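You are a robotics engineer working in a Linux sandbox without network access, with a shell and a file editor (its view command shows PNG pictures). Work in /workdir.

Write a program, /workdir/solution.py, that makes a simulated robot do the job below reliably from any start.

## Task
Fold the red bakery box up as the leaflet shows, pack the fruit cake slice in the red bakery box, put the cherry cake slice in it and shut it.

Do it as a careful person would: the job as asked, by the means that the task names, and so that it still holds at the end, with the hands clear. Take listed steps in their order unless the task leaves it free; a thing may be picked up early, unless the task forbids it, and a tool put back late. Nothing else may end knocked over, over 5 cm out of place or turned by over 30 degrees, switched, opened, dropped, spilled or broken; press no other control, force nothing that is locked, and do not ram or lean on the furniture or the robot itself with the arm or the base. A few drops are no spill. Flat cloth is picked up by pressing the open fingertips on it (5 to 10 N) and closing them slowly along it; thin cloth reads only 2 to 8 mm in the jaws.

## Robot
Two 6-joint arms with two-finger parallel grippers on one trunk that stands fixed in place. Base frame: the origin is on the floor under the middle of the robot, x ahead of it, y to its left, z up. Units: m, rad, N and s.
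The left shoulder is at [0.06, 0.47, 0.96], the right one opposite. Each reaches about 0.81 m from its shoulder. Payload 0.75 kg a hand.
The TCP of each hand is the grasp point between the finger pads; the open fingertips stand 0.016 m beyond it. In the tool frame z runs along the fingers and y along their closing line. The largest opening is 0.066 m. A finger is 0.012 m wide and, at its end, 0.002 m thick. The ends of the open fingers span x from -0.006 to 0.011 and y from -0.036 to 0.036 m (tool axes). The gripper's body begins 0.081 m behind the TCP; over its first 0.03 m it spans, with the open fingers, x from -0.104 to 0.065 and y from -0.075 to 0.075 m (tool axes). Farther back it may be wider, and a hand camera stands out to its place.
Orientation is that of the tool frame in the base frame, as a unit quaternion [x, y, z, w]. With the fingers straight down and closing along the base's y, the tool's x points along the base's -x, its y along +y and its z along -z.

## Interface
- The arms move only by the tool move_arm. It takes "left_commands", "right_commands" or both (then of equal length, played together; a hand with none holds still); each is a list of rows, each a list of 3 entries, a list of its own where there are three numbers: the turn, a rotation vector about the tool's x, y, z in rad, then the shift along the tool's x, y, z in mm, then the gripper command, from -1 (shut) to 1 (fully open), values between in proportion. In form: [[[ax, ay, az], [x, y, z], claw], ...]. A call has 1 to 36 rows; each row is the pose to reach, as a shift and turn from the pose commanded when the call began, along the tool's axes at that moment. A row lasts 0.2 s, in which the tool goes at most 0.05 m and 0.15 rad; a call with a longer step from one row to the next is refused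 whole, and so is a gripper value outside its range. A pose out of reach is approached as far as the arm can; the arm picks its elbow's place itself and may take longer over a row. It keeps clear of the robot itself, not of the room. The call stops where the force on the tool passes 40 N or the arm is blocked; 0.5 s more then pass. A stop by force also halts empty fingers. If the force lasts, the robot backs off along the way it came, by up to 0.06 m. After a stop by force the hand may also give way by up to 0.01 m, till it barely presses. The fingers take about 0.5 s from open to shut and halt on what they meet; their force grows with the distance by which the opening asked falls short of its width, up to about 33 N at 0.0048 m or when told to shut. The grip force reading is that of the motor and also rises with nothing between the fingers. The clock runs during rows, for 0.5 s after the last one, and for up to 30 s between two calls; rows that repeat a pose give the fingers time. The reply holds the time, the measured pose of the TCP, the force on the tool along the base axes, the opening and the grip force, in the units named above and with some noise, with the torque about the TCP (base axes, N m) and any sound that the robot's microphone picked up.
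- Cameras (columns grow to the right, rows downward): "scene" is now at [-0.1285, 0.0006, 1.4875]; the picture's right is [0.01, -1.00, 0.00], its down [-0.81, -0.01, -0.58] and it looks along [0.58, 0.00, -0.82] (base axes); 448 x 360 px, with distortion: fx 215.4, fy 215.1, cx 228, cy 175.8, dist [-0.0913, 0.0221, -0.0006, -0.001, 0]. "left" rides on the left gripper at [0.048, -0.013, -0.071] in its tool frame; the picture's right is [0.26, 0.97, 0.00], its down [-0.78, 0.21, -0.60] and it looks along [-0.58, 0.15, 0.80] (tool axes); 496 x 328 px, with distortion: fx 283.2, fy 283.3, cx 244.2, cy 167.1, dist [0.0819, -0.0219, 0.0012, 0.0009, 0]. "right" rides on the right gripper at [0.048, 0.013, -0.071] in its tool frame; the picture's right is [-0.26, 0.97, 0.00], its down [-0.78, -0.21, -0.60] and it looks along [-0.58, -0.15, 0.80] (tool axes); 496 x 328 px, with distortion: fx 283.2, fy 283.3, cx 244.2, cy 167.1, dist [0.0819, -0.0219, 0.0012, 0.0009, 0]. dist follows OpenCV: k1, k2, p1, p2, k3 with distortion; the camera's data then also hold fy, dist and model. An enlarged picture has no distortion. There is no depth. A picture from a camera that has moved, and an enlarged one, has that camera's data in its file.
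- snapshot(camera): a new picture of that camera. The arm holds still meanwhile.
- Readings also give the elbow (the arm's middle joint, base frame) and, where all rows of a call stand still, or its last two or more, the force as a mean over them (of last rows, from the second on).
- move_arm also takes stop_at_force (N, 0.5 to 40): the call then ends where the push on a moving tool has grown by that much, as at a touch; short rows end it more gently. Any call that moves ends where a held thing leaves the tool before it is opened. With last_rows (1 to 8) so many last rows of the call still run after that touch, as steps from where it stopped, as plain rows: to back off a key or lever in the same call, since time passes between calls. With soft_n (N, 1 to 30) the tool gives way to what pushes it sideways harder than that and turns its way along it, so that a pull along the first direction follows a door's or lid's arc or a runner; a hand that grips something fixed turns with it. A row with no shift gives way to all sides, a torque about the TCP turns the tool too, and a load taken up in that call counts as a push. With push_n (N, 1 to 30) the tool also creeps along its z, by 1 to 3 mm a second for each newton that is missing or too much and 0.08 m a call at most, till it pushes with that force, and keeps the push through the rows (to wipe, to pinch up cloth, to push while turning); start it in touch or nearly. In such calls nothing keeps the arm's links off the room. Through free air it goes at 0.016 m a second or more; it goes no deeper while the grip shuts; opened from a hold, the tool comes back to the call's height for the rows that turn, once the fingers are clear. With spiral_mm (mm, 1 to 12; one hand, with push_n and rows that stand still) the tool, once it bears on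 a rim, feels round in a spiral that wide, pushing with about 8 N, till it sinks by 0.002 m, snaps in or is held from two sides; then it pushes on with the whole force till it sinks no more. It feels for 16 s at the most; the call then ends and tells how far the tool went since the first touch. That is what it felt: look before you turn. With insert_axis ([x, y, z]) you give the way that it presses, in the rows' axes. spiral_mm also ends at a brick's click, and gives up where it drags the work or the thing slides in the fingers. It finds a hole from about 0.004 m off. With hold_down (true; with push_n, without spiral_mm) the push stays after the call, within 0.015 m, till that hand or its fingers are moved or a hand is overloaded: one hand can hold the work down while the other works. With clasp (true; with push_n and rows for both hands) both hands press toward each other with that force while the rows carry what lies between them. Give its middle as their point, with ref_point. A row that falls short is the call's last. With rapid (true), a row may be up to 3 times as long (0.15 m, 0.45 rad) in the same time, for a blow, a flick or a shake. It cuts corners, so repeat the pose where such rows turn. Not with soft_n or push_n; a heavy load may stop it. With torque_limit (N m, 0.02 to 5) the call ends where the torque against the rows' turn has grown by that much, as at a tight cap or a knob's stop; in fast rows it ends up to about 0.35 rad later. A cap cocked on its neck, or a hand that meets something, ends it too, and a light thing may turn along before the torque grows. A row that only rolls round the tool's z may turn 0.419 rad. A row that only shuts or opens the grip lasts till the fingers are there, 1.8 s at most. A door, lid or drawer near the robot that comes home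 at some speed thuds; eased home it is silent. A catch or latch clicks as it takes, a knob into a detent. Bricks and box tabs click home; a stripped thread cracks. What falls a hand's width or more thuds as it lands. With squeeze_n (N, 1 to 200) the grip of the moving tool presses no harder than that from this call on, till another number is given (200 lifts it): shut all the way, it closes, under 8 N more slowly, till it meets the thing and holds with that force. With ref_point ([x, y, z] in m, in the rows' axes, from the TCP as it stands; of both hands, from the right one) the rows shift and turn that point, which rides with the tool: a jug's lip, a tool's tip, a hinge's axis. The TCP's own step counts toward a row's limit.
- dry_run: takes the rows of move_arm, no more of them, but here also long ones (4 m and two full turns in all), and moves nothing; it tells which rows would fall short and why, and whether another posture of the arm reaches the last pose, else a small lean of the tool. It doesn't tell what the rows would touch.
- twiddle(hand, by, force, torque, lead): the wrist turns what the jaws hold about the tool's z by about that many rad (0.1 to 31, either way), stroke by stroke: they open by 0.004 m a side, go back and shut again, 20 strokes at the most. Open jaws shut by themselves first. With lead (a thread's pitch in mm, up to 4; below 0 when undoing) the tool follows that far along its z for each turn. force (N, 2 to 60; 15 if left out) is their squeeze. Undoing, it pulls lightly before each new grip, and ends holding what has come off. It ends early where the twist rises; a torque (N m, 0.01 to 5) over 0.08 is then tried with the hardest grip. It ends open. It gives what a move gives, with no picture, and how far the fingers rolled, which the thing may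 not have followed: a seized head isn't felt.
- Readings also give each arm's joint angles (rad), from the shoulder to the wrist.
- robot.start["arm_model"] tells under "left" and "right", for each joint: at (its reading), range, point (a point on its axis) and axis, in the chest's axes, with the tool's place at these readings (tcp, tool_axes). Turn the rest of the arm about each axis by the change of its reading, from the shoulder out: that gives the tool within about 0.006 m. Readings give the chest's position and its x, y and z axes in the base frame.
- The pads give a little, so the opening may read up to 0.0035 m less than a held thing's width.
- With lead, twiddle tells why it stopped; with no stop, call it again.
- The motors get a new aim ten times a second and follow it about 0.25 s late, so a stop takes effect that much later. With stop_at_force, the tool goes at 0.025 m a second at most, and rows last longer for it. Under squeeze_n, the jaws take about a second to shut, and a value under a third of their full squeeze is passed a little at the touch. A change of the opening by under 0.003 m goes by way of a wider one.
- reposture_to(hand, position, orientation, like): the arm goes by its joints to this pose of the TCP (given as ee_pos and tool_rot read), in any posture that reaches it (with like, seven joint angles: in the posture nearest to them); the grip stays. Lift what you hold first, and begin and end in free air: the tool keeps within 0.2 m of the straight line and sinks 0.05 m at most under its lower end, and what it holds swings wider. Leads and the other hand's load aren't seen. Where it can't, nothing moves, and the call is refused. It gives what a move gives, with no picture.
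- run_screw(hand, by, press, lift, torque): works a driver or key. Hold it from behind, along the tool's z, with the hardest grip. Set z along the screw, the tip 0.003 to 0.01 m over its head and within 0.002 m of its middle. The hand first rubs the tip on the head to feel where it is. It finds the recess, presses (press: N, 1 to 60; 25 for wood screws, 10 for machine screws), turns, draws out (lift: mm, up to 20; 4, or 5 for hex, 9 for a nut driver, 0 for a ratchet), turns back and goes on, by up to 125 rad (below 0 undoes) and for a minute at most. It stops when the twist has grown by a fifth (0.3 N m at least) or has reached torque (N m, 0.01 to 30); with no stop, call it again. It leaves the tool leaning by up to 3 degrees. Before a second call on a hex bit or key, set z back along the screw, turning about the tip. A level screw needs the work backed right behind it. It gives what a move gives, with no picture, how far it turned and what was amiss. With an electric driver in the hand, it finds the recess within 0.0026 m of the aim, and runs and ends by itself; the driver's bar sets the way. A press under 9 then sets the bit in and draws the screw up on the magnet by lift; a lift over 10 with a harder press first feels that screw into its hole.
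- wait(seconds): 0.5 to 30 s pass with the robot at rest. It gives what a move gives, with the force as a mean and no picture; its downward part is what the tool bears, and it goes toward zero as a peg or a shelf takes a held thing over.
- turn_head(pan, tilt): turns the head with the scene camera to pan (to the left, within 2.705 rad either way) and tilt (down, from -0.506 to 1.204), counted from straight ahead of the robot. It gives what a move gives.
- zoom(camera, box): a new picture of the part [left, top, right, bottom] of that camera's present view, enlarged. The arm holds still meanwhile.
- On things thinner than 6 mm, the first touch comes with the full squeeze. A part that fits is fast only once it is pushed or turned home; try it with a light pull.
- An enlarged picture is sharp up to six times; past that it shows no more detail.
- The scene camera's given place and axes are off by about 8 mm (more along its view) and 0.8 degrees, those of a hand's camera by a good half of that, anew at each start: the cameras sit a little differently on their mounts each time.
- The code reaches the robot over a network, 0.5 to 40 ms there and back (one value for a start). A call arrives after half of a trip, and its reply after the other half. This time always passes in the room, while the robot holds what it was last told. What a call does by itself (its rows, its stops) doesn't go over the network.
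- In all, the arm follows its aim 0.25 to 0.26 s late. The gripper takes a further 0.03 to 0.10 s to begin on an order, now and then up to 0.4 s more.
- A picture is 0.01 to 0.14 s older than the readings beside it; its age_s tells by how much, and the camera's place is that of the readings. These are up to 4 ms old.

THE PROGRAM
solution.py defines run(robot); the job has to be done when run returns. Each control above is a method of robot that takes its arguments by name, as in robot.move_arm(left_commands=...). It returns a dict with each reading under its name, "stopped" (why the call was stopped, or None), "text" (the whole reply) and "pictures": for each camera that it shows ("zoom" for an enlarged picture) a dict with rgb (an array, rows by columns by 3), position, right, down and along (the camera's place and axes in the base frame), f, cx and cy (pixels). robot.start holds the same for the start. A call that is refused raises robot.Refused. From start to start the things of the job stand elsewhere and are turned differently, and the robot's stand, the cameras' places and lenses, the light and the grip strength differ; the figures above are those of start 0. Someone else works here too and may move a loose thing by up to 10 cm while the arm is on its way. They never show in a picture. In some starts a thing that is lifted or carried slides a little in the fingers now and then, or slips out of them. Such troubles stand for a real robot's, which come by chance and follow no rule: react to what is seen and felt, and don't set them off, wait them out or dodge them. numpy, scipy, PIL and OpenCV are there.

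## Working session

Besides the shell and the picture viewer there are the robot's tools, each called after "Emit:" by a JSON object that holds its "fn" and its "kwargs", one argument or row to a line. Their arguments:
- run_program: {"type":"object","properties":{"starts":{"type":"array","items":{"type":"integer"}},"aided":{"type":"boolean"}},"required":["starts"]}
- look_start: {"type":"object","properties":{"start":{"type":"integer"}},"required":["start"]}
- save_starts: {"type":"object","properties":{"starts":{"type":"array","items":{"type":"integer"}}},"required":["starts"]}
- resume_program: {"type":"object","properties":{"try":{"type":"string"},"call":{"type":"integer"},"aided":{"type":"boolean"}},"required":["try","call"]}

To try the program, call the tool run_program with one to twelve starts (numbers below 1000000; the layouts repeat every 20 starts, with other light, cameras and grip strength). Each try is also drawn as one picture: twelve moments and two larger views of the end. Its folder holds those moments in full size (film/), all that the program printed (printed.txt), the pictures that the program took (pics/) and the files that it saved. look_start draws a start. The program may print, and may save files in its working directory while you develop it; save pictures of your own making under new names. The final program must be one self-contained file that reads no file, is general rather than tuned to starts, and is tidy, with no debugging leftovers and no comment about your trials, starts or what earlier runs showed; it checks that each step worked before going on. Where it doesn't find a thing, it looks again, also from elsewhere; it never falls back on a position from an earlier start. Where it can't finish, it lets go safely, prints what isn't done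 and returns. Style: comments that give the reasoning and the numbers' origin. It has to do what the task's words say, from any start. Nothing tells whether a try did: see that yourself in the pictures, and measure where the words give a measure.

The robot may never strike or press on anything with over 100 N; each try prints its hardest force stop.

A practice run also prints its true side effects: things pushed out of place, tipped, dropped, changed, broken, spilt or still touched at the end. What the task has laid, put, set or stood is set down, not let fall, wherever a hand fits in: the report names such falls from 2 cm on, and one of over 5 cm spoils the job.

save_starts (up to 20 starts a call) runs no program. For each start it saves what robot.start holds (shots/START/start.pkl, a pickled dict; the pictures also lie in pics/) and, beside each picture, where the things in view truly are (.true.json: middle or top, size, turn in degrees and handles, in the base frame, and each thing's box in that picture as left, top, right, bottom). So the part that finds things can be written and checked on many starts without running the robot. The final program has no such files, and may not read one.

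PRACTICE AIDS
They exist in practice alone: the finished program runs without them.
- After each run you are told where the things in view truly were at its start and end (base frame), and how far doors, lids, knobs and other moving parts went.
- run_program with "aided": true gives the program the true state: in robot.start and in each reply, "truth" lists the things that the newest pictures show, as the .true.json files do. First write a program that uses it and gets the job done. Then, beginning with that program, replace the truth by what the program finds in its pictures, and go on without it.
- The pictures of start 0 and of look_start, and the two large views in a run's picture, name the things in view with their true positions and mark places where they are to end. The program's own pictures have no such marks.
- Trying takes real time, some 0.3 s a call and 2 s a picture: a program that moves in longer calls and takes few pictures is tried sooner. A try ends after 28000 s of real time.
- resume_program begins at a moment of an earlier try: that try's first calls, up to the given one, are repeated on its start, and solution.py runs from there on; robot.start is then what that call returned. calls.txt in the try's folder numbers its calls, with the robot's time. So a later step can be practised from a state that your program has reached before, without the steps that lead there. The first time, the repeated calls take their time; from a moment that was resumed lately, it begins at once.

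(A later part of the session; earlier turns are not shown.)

```bash
cd /workdir; cat src/h_job.py
```

```text
# ------------------------------------------------------------------------------------------------------ the job

# Places (x, y, degrees) where both arms reach the box well for each kind of step; the search begins there.
GOOD_PLACE = {'sideR': (395, 125, 25), 'sideL': (405, 100, 18), 'front': (380, 100, 4), 'lid': (370, 80, 0),
              'pack': (360, 30, 0)}
SQUEEZE = 6  # a slice weighs about a newton, gives by a millimetre for each, and breaks at some 12
TABLE_VIEW = ((200, -520), (860, 640), 4.)  # all of the table that an arm could reach, and the scale to draw it at


class Job(Rig):

    def __init__(self, robot):
        super().__init__(robot)
        self.holder = self.worker = self.board = None  # the options that the hands are at; the board's pose
        self.sprung = {}  # the angle that a side, held upright in the jaws, will spring back to
        self.slices = {}  # the pose and the height of the ground of each slice that has been seen
        self.fallen = set()  # slices that have slipped out of the jaws
        self.done = set()  # steps that leave nothing to be measured later

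    # Finding things

    def begin(self):
        """Finds the flat box and the room, and learns each arm's errors from two views of the box."""
        for hand in HANDS:
            self.calibrate(hand, self.robot.start['pictures'][hand])
        picture = self.robot.start['pictures']['scene']
        for pan in (None, 0, .35, -.35):
            if pan:
                self.take(self.robot.turn_head(pan=pan, tilt=.95))
            if pan is not None:
                picture = self.snapshot('scene')
                self.scene = {k: v for k, v in picture.items() if k != 'rgb'}
            view = TopView(self.world.camera('scene', picture), *TABLE_VIEW)
            self.world.x[BOX], seen, belied = view.find_box(FLAT, np.r_[view.xy.mean((0, 1)), 0], 180)
            if pan is None:
                self.see_room(picture)
                self.park()
            elif seen > .5 and belied < .15:
                break
        else:
            raise Stuck('the flat box is not in view')
        self.look('scene')
        for first, spots in ((True, ((20, 90), (0, -70))), (False, ((60, -20), (-60, -30)))):
            options = [self.planner.options([h], survey_paths(FLAT, spot), 0) for h, spot in zip(HANDS, spots)]
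            try:
                options = self.planner.pair(*options, together=True, least=40)[1]
            except Stuck:
                options = [self.planner.best(options[0] or options[1])]
            self.ready(*options, parked=set(HANDS) - {o.hand for o in options})
            self.check_box()
            for option in options:
                name, shot, q = self.picture(option.hand)
                if first:
                    self.calibrate(name, shot)
                self.world.fit(name, shot, q, 15)
        self.look('scene')
        self.see_room(picture)
        self.done.add('begin')

    def park(self):
        self.ready(parked=HANDS)

    def see_room(self, picture):
        view, blocks = TopView(self.world.camera('scene', picture), *TABLE_VIEW), self.planner.blocks
        known = view.cover(card_polygons(self.world.angles()), self.world.pose)
        board, seen, _ = view.find_board()
        if seen > .4:
            self.board = board
            blocks['board'] = Block(footprint(BOARD, board), BOARD[2] + SLICE[2] * ('packing' not in self.done), 0)
            known |= view.cover([cuboid((*BOARD[:2], 30))], board)
        self.planner.table = view.find_table(known)
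        leaflet = view.find_leaflet(known)
        if leaflet is not None:
            blocks['leaflet'] = Block(leaflet, 300, .25)  # a card on a stand that leans back by 14 degrees

    def find_box(self, span=24, sure=False, or_else=()):
        """Looks for the box near its place, and gives how far off it was.

        `sure` keeps that place unless the picture belies it. `or_else` are other states that the box may be in."""
        world, picture = self.world, self.picture('scene', 85)
        pose, angles = world.pose, world.angles()
        view = TopView(world.camera(*picture), pose[:2] - 360, pose[:2] + 420, 2.5)

        if 'cherry' in self.done and not sure:  # a lid that won't stay shut springs back to one of these
            or_else = [*or_else, bent(angles, **SHUT)] + [bent(angles, back=back, lid=lid, flap=60) for back, lid in (
                (23, 15), (36, 30), (48, 44), (32, 46), (28, 68))]

        def rated(state):
            found, seen, belied = view.find_box(state, pose, span)
            here, there = [view.card[view.cover(card_polygons(state), at)] for at in (pose, found)]
            if sure and (here < 0).mean() < belied + .06 or seen < .2:
                found, there = pose, here
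            return there.sum() - 100 * (state is not angles), state, found

        _, state, found = max(map(rated, (angles, *or_else)), key=lambda rating: rating[0])
        world.expect({name: angle for name, angle in state.items() if angle != angles[name]}, 8)
        change = pose_change(relative(pose, found))
        if change > 8:
            world.x[BOX] = found
            world.box_may_have_moved(6)
            self.goal.clear()
        if change or not sure:
            world.fit(*picture)
        return change

    def check_box(self):
        if self.find_box(sure=True) > 15:
            raise Displaced('the box has been moved')

    def clear_view(self, panels, states):
        """A scene picture of these panels in any of these states. A hand that hides them is taken away."""
        points = np.vstack([outline(state)[edges_of(panels)] for state in states])
        for option in (self.worker, self.holder, None):
            picture = self.picture('scene')
            at = project(self.world.camera_in_box(*picture), points)
            if sample(robot_mask(picture[1]['rgb']), at[None], 0).mean() < .15:
                break
            if option is not self.worker:
                self.let_go()
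            self.ready(parked=[option.hand] if option else HANDS)
        return picture

    def measure(self, creases, expected, loose=False):
        """Measures the creases that a step has bent. `loose` says that no hand held the box meanwhile."""
        if self.sprung:
            self.let_go()
        world, before = self.world, self.world.angles()
        # Any panel that stands may have been nudged.
        world.P[ANGLES, ANGLES] += np.diag([4. * (before[name] > 20) for name in CREASES])
        world.box_may_have_moved(4)
        world.expect({n: a for n, a in expected.items() if a != before[n]}, 5)
        pictures = [self.picture(self.worker.hand)] if self.worker else []
        pictures.insert(0, self.clear_view(moved_by(creases), (before, expected)))
        self.find_box(sure=not loose, or_else=[before])
        world.fit(*pictures[0], 20, moved_by(creases))
        best = best_angles([world.camera_in_box(*picture) for picture in pictures], before, expected, creases)
        world.expect({n: best[n] for c in creases for n in (('top', 'inner') if c == 'roll' else (c,))}, 4)
        if 'lock' in self.done:
            best = best_angles([world.camera_in_box(*pictures[0])], best, best, ('front', 'roll'))
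            if best['front'] < 68:
                self.done, self.clicks = self.done ^ {'lock', 'lock lost'}, 0
                world.expect(bent({}, front=best['front'], roll=105), 6)
                world.expect(dict.fromkeys(SIDES + FRONT_EARS, 82), 5)
        for picture in pictures:
            world.fit(*picture, 12)

    def in_box(self, pose):
        return relative(self.world.pose, pose)

    def find_slice(self, kind, near):
        """Looks for a slice near a place, then on all of the table, then from a hand's camera."""
        world = self.world
        for source in ('near', 'all', 'right', 'left'):
            if source in HANDS:
                try:
                    paths = survey_paths(world.angles(), self.in_box(np.r_[near, 0])[:2])
                    self.ready(self.planner.best(self.planner.options([source], paths, 0)), parked=[OTHER[source]])
                except Stuck:
                    continue
                camera = world.camera(source, self.snapshot(source), self.q[source])
            else:
                camera = world.camera('scene', self.zoom(near, 50 if source == 'near' else 130))
            view = TopView(camera, *(TABLE_VIEW[:2] if source == 'all' else (near - 160, near + 160)), 2.5, 25)
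            evidence, pose, z = view.cake(kind) * (outside(self.planner.table, view.xy) < 20), np.r_[near, 0], BOARD[2]
            walls = view.cover(card_polygons(world.angles(), SIDES + ('front',) + family('lid')), world.pose)
            evidence[walls & (evidence < 0)] = 0  # a slice may lie half hidden behind them
            for span, step in ((90, 10), (6, 3)):
                pose, seen, belied = view.search(evidence, [cuboid(SLICE, z)], pose, span, step)
                z = self.ground(pose)
            if seen > .4 and belied < .45:
                self.slices[kind] = fit_slice(camera, pose, z)[0], z
                self.planner.blocks[kind] = Block(footprint(SLICE, self.slices[kind][0]), z + SLICE[2], 0)
                return self.slices[kind]
        raise Stuck(f'the {kind} cake slice is not in view')

    def ground(self, pose):
        if self.board is not None and outside(footprint(BOARD, self.board), pose) < 0:
            return BOARD[2]
        return CARD * (outside(RIMS['floor'], self.in_box(pose)) < 0)

    # Holding and moving the box

    def bear(self, option, press):
        """Presses on the box's floor till the reading shows it; gives the force that had to be asked for."""
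        hand, asked = option.hand, press
        for _ in range(3):
            self.follow({hand: [option.ways[2]._replace(force=-UP * asked)]})
            missing = press - self.borne(hand)
            if missing < 3:
                break
            asked += min(1.2 * missing, 10)
        self.touched(hand, CARD)
        return asked

    def feel(self, hand, way, z):
        """Lowers the fingertips in small steps from where they should touch something at height z, till they do."""
        free = self.borne(hand)
        for depth in 1.8 * np.arange(1, 6):
            self.follow({hand: [way._replace(p=way.p - UP * depth, force=ZERO)]}, 5)
            if self.borne(hand) > max(free, 3) + 3:
                break
        self.touched(hand, z, opening(way.claw))

    def let_go(self):
        holder, self.holder = self.holder, None
        if holder:
            self.follow({holder.hand: holder.ways[2::-1]})
        self.world.expect(self.sprung, 3)
        self.sprung = {}

    def move_box(self, option):
        hand, ways, world = option.hand, option.ways, self.world
        self.let_go()
        self.ready(option, parked=[OTHER[hand]])
        self.check_box()
        self.look(hand)
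        self.do(option, 1, 2)
        slid, force = ways[2].touch[0] == 'table', ZERO
        if slid:
            force = -UP * self.bear(option, 15) + unit(ways[5].p - ways[2].p) * 5
        else:
            self.grip(hand, -1)
        p0, R0 = self.tips(hand)
        self.follow({hand: [way._replace(force=force) for way in ways[3:6]]}, 12, .08)
        p1, R1 = self.tips(hand)
        self.do(option, 6, None)
        turn = 0 if slid else rotvec(R1 @ R0.T)[2]
        world.x[BOX] += np.r_[(rz(world.pose[2]) @ (p1 - rz(turn) @ p0))[:2], turn]
        world.box_may_have_moved(8)
        self.goal.clear()
        self.find_box()
        self.look(hand)

    def places(self, good_place, rim):
        """Places with room for the box and a free way to them, those near the good one first."""
        planner, here, angles = self.planner, self.world.pose, self.world.angles()
        now, tried = outline(angles)[::2], []
        least = min(5, planner.room(here, now) - 3)
        turns = rad(np.arange(-20, 61, 6)) if standing_walls(angles) else [here[2]]
        grid = np.array(list(product(range(310, 480, 10), range(0, 240, 10), turns)))
        for pose in grid[np.argsort(pose_change(grid - [*good_place[:2], rad(good_place[2])]))]:
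            if (all(pose_change(pose - other) > 19 for other in tried) and planner.room(pose, rim) > 10
                    and all(planner.room(here + (pose - here) * t, now) > least for t in (.2, .4, .6, .8))):
                tried.append(pose)
                yield pose

    def arrange(self, choose, states, good_place, good=3.):
        """choose() gives a cost and the hands' options. Where these are poor, the box is moved to a better place."""
        world, planner, rim = self.world, self.planner, np.vstack([outline(state)[::2] for state in states])

        def rate(pose):
            kept, world.x[BOX] = world.pose, pose
            try:
                return choose()
            except Stuck:
                return np.inf, None
            finally:
                world.x[BOX] = kept

        for moves in range(4):
            here = world.pose
            cost, options = rate(here)
            cost = cost if planner.room(here, rim) > 3 else np.inf
            if cost < good + moves:
                return options
            least, lead = cost - .7, None
            for count, pose in enumerate(islice(self.places(GOOD_PLACE[good_place], rim), 30)):
                there = rate(pose)[0]
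                if there < least:
                    paths = move_paths(world.angles(), relative(here, pose))
                    try:
                        lead = planner.best(planner.options(HANDS, paths, .5))
                    except Stuck:
                        continue
                    least = there
                if lead and least < good - .3 + .12 * max(0, count - 6):
                    break
            if lead is None:
                break
            self.move_box(lead)
        options = rate(world.pose)[1]
        if options is None:
            raise Stuck('there is no place for the box at which the hands reach it')
        return options

    def prepare(self, paths, good_place, press=15., spots=FLOOR_SPOTS, walls=None, good=3., upto=None):
        """Chooses a working hand and a holding one, holds the box and brings the worker to its first waypoint."""
        planner, paths, here = self.planner, list(paths), self.world.pose
        states = [way.angles for way in paths[0][1][:upto]]
        states = [states[0], states[len(states) // 2], states[-3], states[-1]]
        if walls is None:  # a pull on a side wall can spring the lock, while jaws on the front wall keep it shut
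            walls = ('front',) if 'lock' in self.done else standing_walls(states[0])
        if 'fruit' in self.done:
            spots = ()
        paths, holds = Paths(paths), Paths(hold_paths(spots, states, walls))

        def choose():
            workers, old = planner.options(HANDS, paths), self.holder
            holders = planner.options({OTHER[option.hand] for option in workers}, holds, 0)
< truncated lines 300-450 >
... [home]})
        self.do(option, -2, None)
        self.let_go()
        if self.clicks < 2:
            self.wait(3)
            self.measure(('front', 'roll'), self.world.angles())

    def lock_front(self):
        """The front wall is rolled till it stays up, and pressed on its top till both tabs have clicked home."""
        if self.world.angles()['front'] < 30:
            return self.raise_front()
        if self.world.angles()['front'] < 80:
            self.roll_front()
        if self.world.angles()['front'] < 80 and self.clicks < 2:
            return
        self.world.expect(dict(front=90, top=80, inner=100, **dict.fromkeys(SIDES + FRONT_EARS, 89.5)), .7)
        paths = Paths(seat_paths(self.world.angles()))
        option = self.prepare_alone(lambda: paths, 'front')
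        for i in (1, 2):
            self.look(option.hand)
            self.do(option, i, i + 1)
        for push in (16, 22, 26):
            self.follow({option.hand: [option.ways[2]._replace(force=-UP * push)]})
            if self.clicks >= 2:
                break
        self.do(option, 3, None)
        if self.clicks >= 2 or self.planner.failed:  # a wall that stands a second pressing is fast, heard or not
            self.world.expect(dict(top=85, inner=95), .7)
            self.done = self.done - {'lock lost'} | {'lock'}
        self.measure(('front',), self.world.angles())

    def raise_back(self):
        angles = self.world.angles()
        paths = Paths(tip_paths(angles))
        option = self.prepare_alone(lambda: paths, 'lid')
        self.look(option.hand)
        self.do(option, 1, 2)
        self.grip(option.hand, -1)
        self.do(option, 3, 9)
        self.wait(4)
        self.do(option, 9, -2)
        self.do(option, -2, None)
        self.measure(('back', 'lid'), at_least(angles, back=38, lid=6, **dict.fromkeys(BACK_EARS, 84)), loose=True)

    def lean_lid(self):
        angles = self.world.angles()
        option = self.prepare(lean_paths(angles), 'lid', good=4.5, upto=8)
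        self.do(option, 1, 8)
        self.wait(3)
        self.do(option, 8, None)
        self.measure(LID, bent(angles, back=44, lid=17))
        self.done.add('lean')

    def fold_wing(self, name):
        angles = self.world.angles()
        if angles['back'] < 25:
            return self.raise_back()
        twist = angles[name] < 35
        option = self.prepare((twist_paths if twist else clamp_paths)(angles, name), 'lid')
        self.do(option, 1, 2)
        self.look(option.hand)
        if twist:
            self.grip(option.hand, -1)
            self.do(option, 2, None)
        else:
            self.do(option, 2, 8)
            self.wait(4)
            self.do(option, 8, None)
        self.measure(('back', 'lid', name), bent(angles, **{name: 56 if twist else 97}))

    def fold_flap(self):
        angles = self.world.angles()
        if angles['back'] < 25:
            return self.raise_back()
        option = self.prepare(flap_paths(angles), 'lid')
        self.do(option, 1, 2)
        self.look(option.hand)
        self.grip(option.hand, -1)
        self.do(option, 2, 8)
        self.wait(2)
        self.do(option, 8, None)
        self.measure(LID, option.ways[-1].angles)

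    # Packing and shutting

    def packed(self, kind):
        """Whether a slice was last seen lying along a side of the box, clear of the walls and the wings."""
        if kind not in self.slices or self.slices[kind][1] != CARD:
            return False
        pose = self.in_box(self.slices[kind][0])
        corners = np.abs(placed(cuboid(SLICE), pose)).max(0)
        return corners[0] < 66 and corners[1] < 68 and abs(pose[0]) > 21

    def see_slices(self):
        self.done.add('packing')  # from now on each slice is an obstacle of its own
        self.let_go()
        self.park()
        self.find_box()
        self.see_room(self.snapshot('scene'))
        for kind in ('cherry', 'fruit'):
            if kind not in self.done:
                known = self.slices[kind][0] if kind in self.slices else self.board
                self.find_slice(kind, np.array([520., -120.]) if known is None else known[:2])

    def aim_at_slice(self, option, kind, count):
        """Shifts the first waypoints to where the hand's own camera sees the slice."""
        hand, (pose, z) = option.hand, self.slices[kind]
        seen, contrast = fit_slice(self.world.camera(hand, self.snapshot(hand), self.q[hand]), pose, z)
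        if contrast < .1:
            raise Displaced(f'the {kind} cake slice has been moved')
        old, new = self.in_box(pose), self.in_box(seen)
        turn = rz(new[2] - old[2])
        option.ways = [way._replace(p=turn @ (way.p - [*old[:2], 0]) + [*new[:2], 0], R=turn @ way.R)
                       for way in option.ways[:count]] + option.ways[count:]

    def draw_nearer(self, kind):
        """Draws a slice towards the right arm, as far as the board bears it; False if that can't be done."""
        (pose, z), angles = self.slices[kind], self.world.angles()
        ray, away = pose[:2] - SHOULDER['right'][:2] * 1000, rz(pose[2])[:, 1]
        away = away * np.sign(away[:2] @ ray)
        distance = np.clip(norm(ray) - 550, 20, 120)  # an upright hand reaches 590 mm from the shoulder
        while z == BOARD[2] and distance > 10 and outside(footprint(BOARD, self.board), pose - away * distance) > -27:
            distance -= 3
        paths = drag_paths(angles, kind, self.in_box(pose), z, rz(-self.world.pose[2]) @ away, distance)
        try:
            option = self.worker = self.planner.best(self.planner.options(['right'], paths, 0))
        except Stuck:
            return False
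        self.ready(option, parked=['left'])
        self.aim_at_slice(option, kind, len(option.ways))
        self.do(option, 1, 2)
        self.feel('right', option.ways[2], z + SLICE[2])
        self.do(option, 2, None, shift=12)
        self.slices[kind] = pose - away * distance, z
        return True

    def pack(self, kind):
        self.see_slices()
        if not self.packed(kind) or kind in self.fallen:  # one that has fallen in is taken up and laid properly
            self.fallen.discard(kind)
            angles, (pose, z) = self.world.angles(), self.slices[kind]
            takes = self.planner.options(['right'], [g[:2] for g in grasps(angles, kind, self.in_box(pose), z)], 0)
            if (not takes or takes[0].cost > 2.6) and self.draw_nearer(kind):
                return
            self.carry(kind, self.prepare_alone(lambda: pack_paths(angles, kind, self.in_box(pose), z), 'pack', 2.8))
            self.see_slices()
        if self.packed(kind):
            self.done.add(kind)
            del self.planner.blocks[kind]

    def carry(self, kind, option):
        hand = option.hand
        self.aim_at_slice(option, kind, 4)
        self.do(option, 1, 2)
        self.grip(hand, -1, squeeze_n=SQUEEZE)
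        self.laden = True
        try:
            if not -14 < self.width(hand) - SLICE[1] < 6:
                raise Stuck(f'the jaws have missed the {kind} cake slice')
            self.do(option, 3, 6)
            self.do(option, 6, 7, shift=8)
        except Slipped:
            self.slices[kind] = np.r_[placed(self.tips(hand)[0], self.world.pose)[:2], 0], 0
            self.fallen.add(kind)
            raise
        except Stuck:
            if self.width(hand) > SLICE[1] - 14 and self.tips(hand)[0][2] > 30:  # still held: it is put back first
                self.follow({hand: option.ways[4:1:-1]})
            raise
        finally:
            self.laden = False
            self.grip(hand, option.ways[7].claw, squeeze_n=200)
        self.do(option, 7, None)
        self.slices[kind] = np.r_[placed(option.ways[6].p, self.world.pose)[:2], 0], CARD

    def shut(self):
        angles, planner = self.world.angles(), self.planner
        if angles['back'] + angles['lid'] > 158:  # the flap is in, and the lid only wants pressing home
            paths = Paths(press_paths(angles))
            option = self.prepare_alone(lambda: paths, 'pack')
            self.do(option, 1, 3)
            self.wait(5)
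            self.do(option, 3, None)
        else:
            states = swing_states(angles)
            tucks = list(tuck_paths(states[-1]))
            families = [Paths(paths) for paths in (swing_paths(states), steady_paths(states), tucks,
                                                   backstop_paths([way.angles for way in tucks[0][1]]))]

            def choose():
                swings, steadies, tucks, backstops = [planner.options(HANDS, paths, .3) for paths in families]
                cost, (tuck, swing) = planner.pair(tucks, swings, upto=3)
                first, (_, steady) = planner.pair([swing], steadies, together=True)
                last, (_, backstop) = planner.pair([tuck], backstops, together=True)
                return (cost + first - swing.cost + last - tuck.cost) / 2, (swing, steady, tuck, backstop)

            self.close_lid(*self.arrange(choose, states[2:], 'pack', 4.))
        self.park()
        self.wait(3)  # a lid that is going to creep open does so now
        self.worker = None
        self.world.expect({name: angles[name] for name in LID}, 5)
        self.measure(LID, bent(angles, **SHUT), loose=True)

    def close_lid(self, swing, steady, tuck, backstop):
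        self.worker = tuck
        self.let_go()
        self.ready(swing, steady)
        self.check_box()
        self.look(*HANDS)
        self.do(steady, 1, 2)
        self.grip(steady.hand, -1)
        self.do(steady, 2, 3)
        self.do(swing, 1, 6)
        camera, due = self.world.camera_in_box(*self.picture('scene')), swing.ways[5].angles
        if best_angles([camera], swing.ways[0].angles, due, ('back', 'lid'))['back'] < 62:
            self.follow({swing.hand: swing.ways[4::-1]})
            raise Stuck('the back wall has not come up')
        self.do(steady, 6, 10)
        self.do(swing, 10, None)
        last = swing.ways[-1]
        self.world.expect({name: last.angles[name] for name in LID}, 5)
        # The tucking hand takes the lid over, and the other one goes down behind the box.
        self.ready(tuck)
        self.do(tuck, 1, 3)
        self.follow({swing.hand: [last._replace(p=last.p - last.R[:, 2] * 35)]})
        self.ready(backstop)
        self.do(backstop, 2, 3)
        for i in range(3, len(tuck.ways)):  # one at a time, so that the soft arms keep up
            if i == len(tuck.ways) - 1:
                self.wait(4)  # the creases set while the lid is held down
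            self.follow({option.hand: option.ways[i:i + 1] for option in (tuck, backstop)})
        self.world.expect(SHUT, 5)

    # The order of work

    def steps(self):
        """Each step's name, the test of its being done, what to do till it is, and how often."""
        def over(**least):
            return lambda: all(self.world.angles()[name] > angle for name, angle in least.items())

        def noted(name):
            return lambda: name in self.done

        def shut():
            angles = self.world.angles()
            return angles['back'] > 80 and angles['back'] + angles['lid'] > 174

        yield 'finding the box', noted('begin'), self.begin, 3
        for name in SIDES[::1 if self.world.pose[2] > .3 else -1]:  # the side that is easier to reach comes first
            yield f'raising {name}', over(**{name: 68}), partial(self.raise_side, name), 14
        for name in FRONT_EARS:
            yield f'folding {name}', over(**{name: 60}), partial(self.fold_ear, name), 4
        yield 'raising the front wall', over(front=30, top=17), self.raise_front, 10
        yield 'locking the front wall', noted('lock'), self.lock_front, 5
        for name in BACK_EARS:
            yield f'folding {name}', over(**{name: 60}), partial(self.fold_ear, name), 4
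        yield 'raising the back wall', over(back=25), self.raise_back, 4
        yield 'creasing the lid', noted('lean'), self.lean_lid, 3
        for name in WINGS:
            yield f'folding {name}', over(**{name: 86}), partial(self.fold_wing, name), 6
        yield 'folding the flap', over(flap=35), self.fold_flap, 5
        for kind in ('fruit', 'cherry'):
            yield f'packing the {kind} cake slice', noted(kind), partial(self.pack, kind), 7
        yield 'shutting the box', shut, self.shut, 5

    def clear_hands(self):
        """Lets go of everything, backs each hand out along its fingers and parks it."""
        self.holder = self.worker = None
        self.let_go()
        for hand in HANDS:
            p, R = self.tips(hand)
            claw = max(self.claw[hand], claw_for(24)) if self.width(hand) > 1 else self.claw[hand]
            if p[2] < 200:
                self.goal.pop(hand, None)
                with suppress(Stuck):
                    self.follow({hand: [Way(p - R[:, 2] * away, R, claw, None) for away in (2, 4, 50)]})
        try:
            self.park()
        except Stuck:  # no way is known to be free: straight up is the likeliest
            lines = {h: joint_line(h, [q, q - [0, .3, 0, 0, 0, 0]]) for h, q in self.q.items()}
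            self.play({h: [(q, self.claw[h], ZERO) for q in line] for h, line in lines.items()})
            self.park()

    def recover(self):
        """After an upset nothing is taken on trust: the box, its loose creases and the room are seen afresh."""
        self.clear_hands()
        if 'begin' not in self.done:
            return
        self.world.box_may_have_moved(6)
        self.find_box(48)
        angles = self.world.angles()
        if 'lock' in self.done:
            groups = [LID] + [(name,) for name in (WINGS if angles['back'] > 25 else BACK_EARS)]
        else:
            groups = [(name,) for name in SIDES + FRONT_EARS] + [('front', 'roll')]
        for creases in groups:
            self.measure(creases, self.world.angles())
        self.see_room(self.snapshot('scene'))

    def work(self, name, finished, action, tries):
        self.planner.failed, reason = [], 'it did not take'
        for _ in range(tries):
            if finished() and 'lock lost' not in self.done:
                return
            try:
                (self.lock_front if 'lock lost' in self.done else action)()
            except Stuck as trouble:
                reason = str(trouble)
                print(f'{name}: {reason}')
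                self.recover()
            if self.worker:
                self.planner.failed.append(self.worker)
        if not finished() or 'lock lost' in self.done:
            raise Stuck(reason)


def run(robot):
    job = Job(robot)
    steps = job.steps()
    for name, *step in steps:
        try:
            job.work(name, *step)
        except (Stuck, robot.Refused) as trouble:
            with suppress(Stuck, robot.Refused):
                job.clear_hands()
            print(f'Not done: {name} ({trouble}); nor', ', '.join(later[0] for later in steps) or 'anything else')
            return
        print('Done:', name)
```

```bash
cd /workdir; sed -n 298,452p src/h_job.py
```

```text
            workers, old = planner.options(HANDS, paths), self.holder
            holders = planner.options({OTHER[option.hand] for option in workers}, holds, 0)
            if old and np.array_equal(self.world.pose, here) and (
                    old.ways[2].touch[0] in walls or any(norm(old.ways[2].p[:2] - xy) < 1 for _, xy in spots)):
                staying = old.ways[:2] + [old.ways[2]._replace(angles=state) for state in states]
                holders = planner.options([old.hand], [(-1., staying)], 0) + holders
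            return planner.pair(workers, holders, upto=upto)

        worker, holder = self.arrange(choose, states, good_place, good)
        self.worker = worker
        if self.holder and holder.ways[1] is self.holder.ways[1]:
            self.ready(worker)
        else:
            self.let_go()
            self.ready(worker, holder)
            self.check_box()
            self.look(worker.hand, holder.hand)
            self.do(holder, 1, 2)
            self.holder = holder
            if holder.ways[2].touch[0] == 'table':
                self.bear(holder, press)
            else:
                self.grip(holder.hand, -1)
                self.follow({holder.hand: [holder.ways[2]._replace(force=-UP * 8)]})
                self.sprung = {name: self.world.angles()[name] for name in SIDES if name in holder.ways[2].touch}
                self.world.expect(dict.fromkeys(self.sprung, 90), 2)
            self.world.box_may_have_moved(3)
        self.look(worker.hand)
        return worker

    def prepare_alone(self, make_paths, good_place, good=3.):
        """The same for one hand, with the other parked. The paths may depend on where the box is."""
        def choose():
            option = self.planner.best(self.planner.options(HANDS, make_paths(), .5))
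            return option.cost, option

        worker = self.worker = self.arrange(choose, [self.world.angles()], good_place, good)
        self.let_go()
        self.ready(worker, parked=[OTHER[worker.hand]])
        self.check_box()
        return worker

    # Folding

    def pry(self, name):
        """Gives a flat side its first bend; True if a fingertip now gets under its edge."""
        angles = self.world.angles()
        if edge_height(angles, name) > 8:
            return True
        paths = Paths(pry_paths(angles, name))
        option = self.prepare_alone(lambda: paths, name)
        hand, (first, last) = option.hand, option.ways[3:5]
        self.look(hand)
        self.do(option, 1, 2)
        self.look(hand)
        self.do(option, 2, 3)
        self.do(option, 3, 4)
        # The rear tip stands on the table. The hand leans on till the pin takes the load over, which shows in the
        # torque (15 N that move by 65 mm make 1 N m) or in the rear tip's rising.
        d, readings = np.array(FREE_EDGE[name][1]), []
        for t in np.linspace(0, 1, 15)[2:]:
            p, R = blend(first, last, t)
            self.follow({hand: [first._replace(p=p, R=R, force=last.force)]}, firm=True)
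            p, R = self.tips(hand)
            readings.append([self.world.box()[0] @ np.cross(d, UP) @ self.reply[hand + '_torque'],
                             p[2] - R[2, 1] * np.sign(R[:, 1] @ d) * self.width(hand) / 2])
            if (readings[-1] - np.min(readings[-3:], 0) > [.5, .4]).any():
                break
        # The pin's friction bears some 14 N of squeeze, but only once it has all of the load.
        self.grip(hand, option.ways[5].claw, squeeze_n=7)
        self.do(option, 5, 6, firm=True)
        self.grip(hand, option.ways[5].claw, squeeze_n=14)
        self.do(option, 6, 8, firm=True)
        self.wait(3)
        held = self.width(hand) > 44  # the side is 51 mm wide
        self.do(option, 8, None)
        self.grip(hand, self.claw[hand], squeeze_n=200)
        self.measure((name,), bent(angles, **{name: 10 if held else 3}), loose=True)
        return held or edge_height(self.world.angles(), name) > 5

    def wedge(self, name, paths, good_place):
        """Holds the box by its floor, and brings the other hand down beside a panel's edge."""
        d = np.array(FREE_EDGE[name][1])
        spots = [(cost + abs(y) / 60, d[:2] * x + d[1::-1] * y)
                 for cost, x in ((1, 50), (.2, 30), (0, 0), (0, -30)) for y in (0, 30, -30)]
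        option = self.prepare(paths, good_place, 17, spots, ())
        self.do(option, 1, 2)
        self.look(option.hand)
        return option

    def raise_side(self, name):
        if self.pry(name):
            angles = self.world.angles()
            option = self.wedge(name, side_paths(angles, name), name)
            self.do(option, 2, -5, shift=12)
            self.wait(6)  # a crease takes some seconds to set
            self.do(option, -5, None)
            self.measure((name,), bent(angles, **{name: 86}))

    def fold_ear(self, name):
        angles, side, locked = self.world.angles(), PANELS[name].parent, 'lock' in self.done
        if locked:
            option = self.prepare(ear_paths(angles, name), 'lid')
        else:  # a side that isn't held upright gives way first, and then the ear digs into the floor
            option = self.prepare(ear_paths(bent(angles, **{side: 90}), name), 'front', spots=(), walls=(side,))
        self.do(option, 1, 2)
        self.do(option, 2, -2)
        self.wait(5)
        self.follow({option.hand: option.ways[5:-3][::-1] + option.ways[-2:]})
        rest = .6 * option.ways[-3].angles[name] - 4
        self.measure((name,) if locked else (side, name), bent(angles, **{name: rest}))

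    def raise_front(self):
        angles = self.world.angles()
        if edge_height(angles, 'inner') < 7:
            option = self.wedge('inner', lift_paths(angles), 'front')
            self.do(option, 2, -2, shift=12)
            self.wait(2)
            self.do(option, -2, None)
            self.measure(('front', 'roll'), bent(angles, front=4, roll=4))
            angles = self.world.angles()
            if edge_height(angles, 'inner') < 3:
                return
        option = self.wedge('inner', front_paths(angles), 'front')
        creasing = angle_of(angles, 'roll') < 35
        if creasing:
            self.do(option, 2, 13, shift=12)
            self.do(option, 13, 15)
            self.wait(4)
        self.do(option, 15 if creasing else 2, -4, shift=12)
        self.wait(3)
        self.do(option, -4, None)
        self.measure(('front', 'roll'), bent(angles, front=48, roll=max(50, angle_of(angles, 'roll'))))

    def roll_front(self):
        """Rolls the front wall's inner layer over the ears, and rocks it so that the tabs find their slots."""
        option = self.prepare(roll_paths(self.world.angles()), 'front')
        hand, home = option.hand, option.ways[8]._replace(claw=-1)
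        self.do(option, 1, 2)
        self.world.expect(bent({}, front=52, roll=100), 6)  # how it springs back if the tabs don't take
        self.do(option, 2, 5, shift=10)
        for way in option.ways[5:9]:
            for _ in range(3):  # jaws that squeeze stick to the card, so they sink and close by turns
                for claw in (max(way.claw, claw_for(self.width(hand) + 3)), way.claw):
                    self.follow({hand: [way._replace(claw=claw)]}, 8)
                if self.width(hand) < opening(way.claw) + 4:
                    break
        self.grip(hand, -1)
        for lean in (2, 4, 5, 6):  # leaning the shut jaws against the wall shears the inner layer down
            if self.clicks < 2:
                with suppress(Stuck):
                    self.follow({hand: [home._replace(R=rx(rad(angle)) @ home.R) for angle in (7, 7, -lean, -lean)]})
        self.follow({hand: [home]})
        self.do(option, -2, None)
        self.let_go()
```

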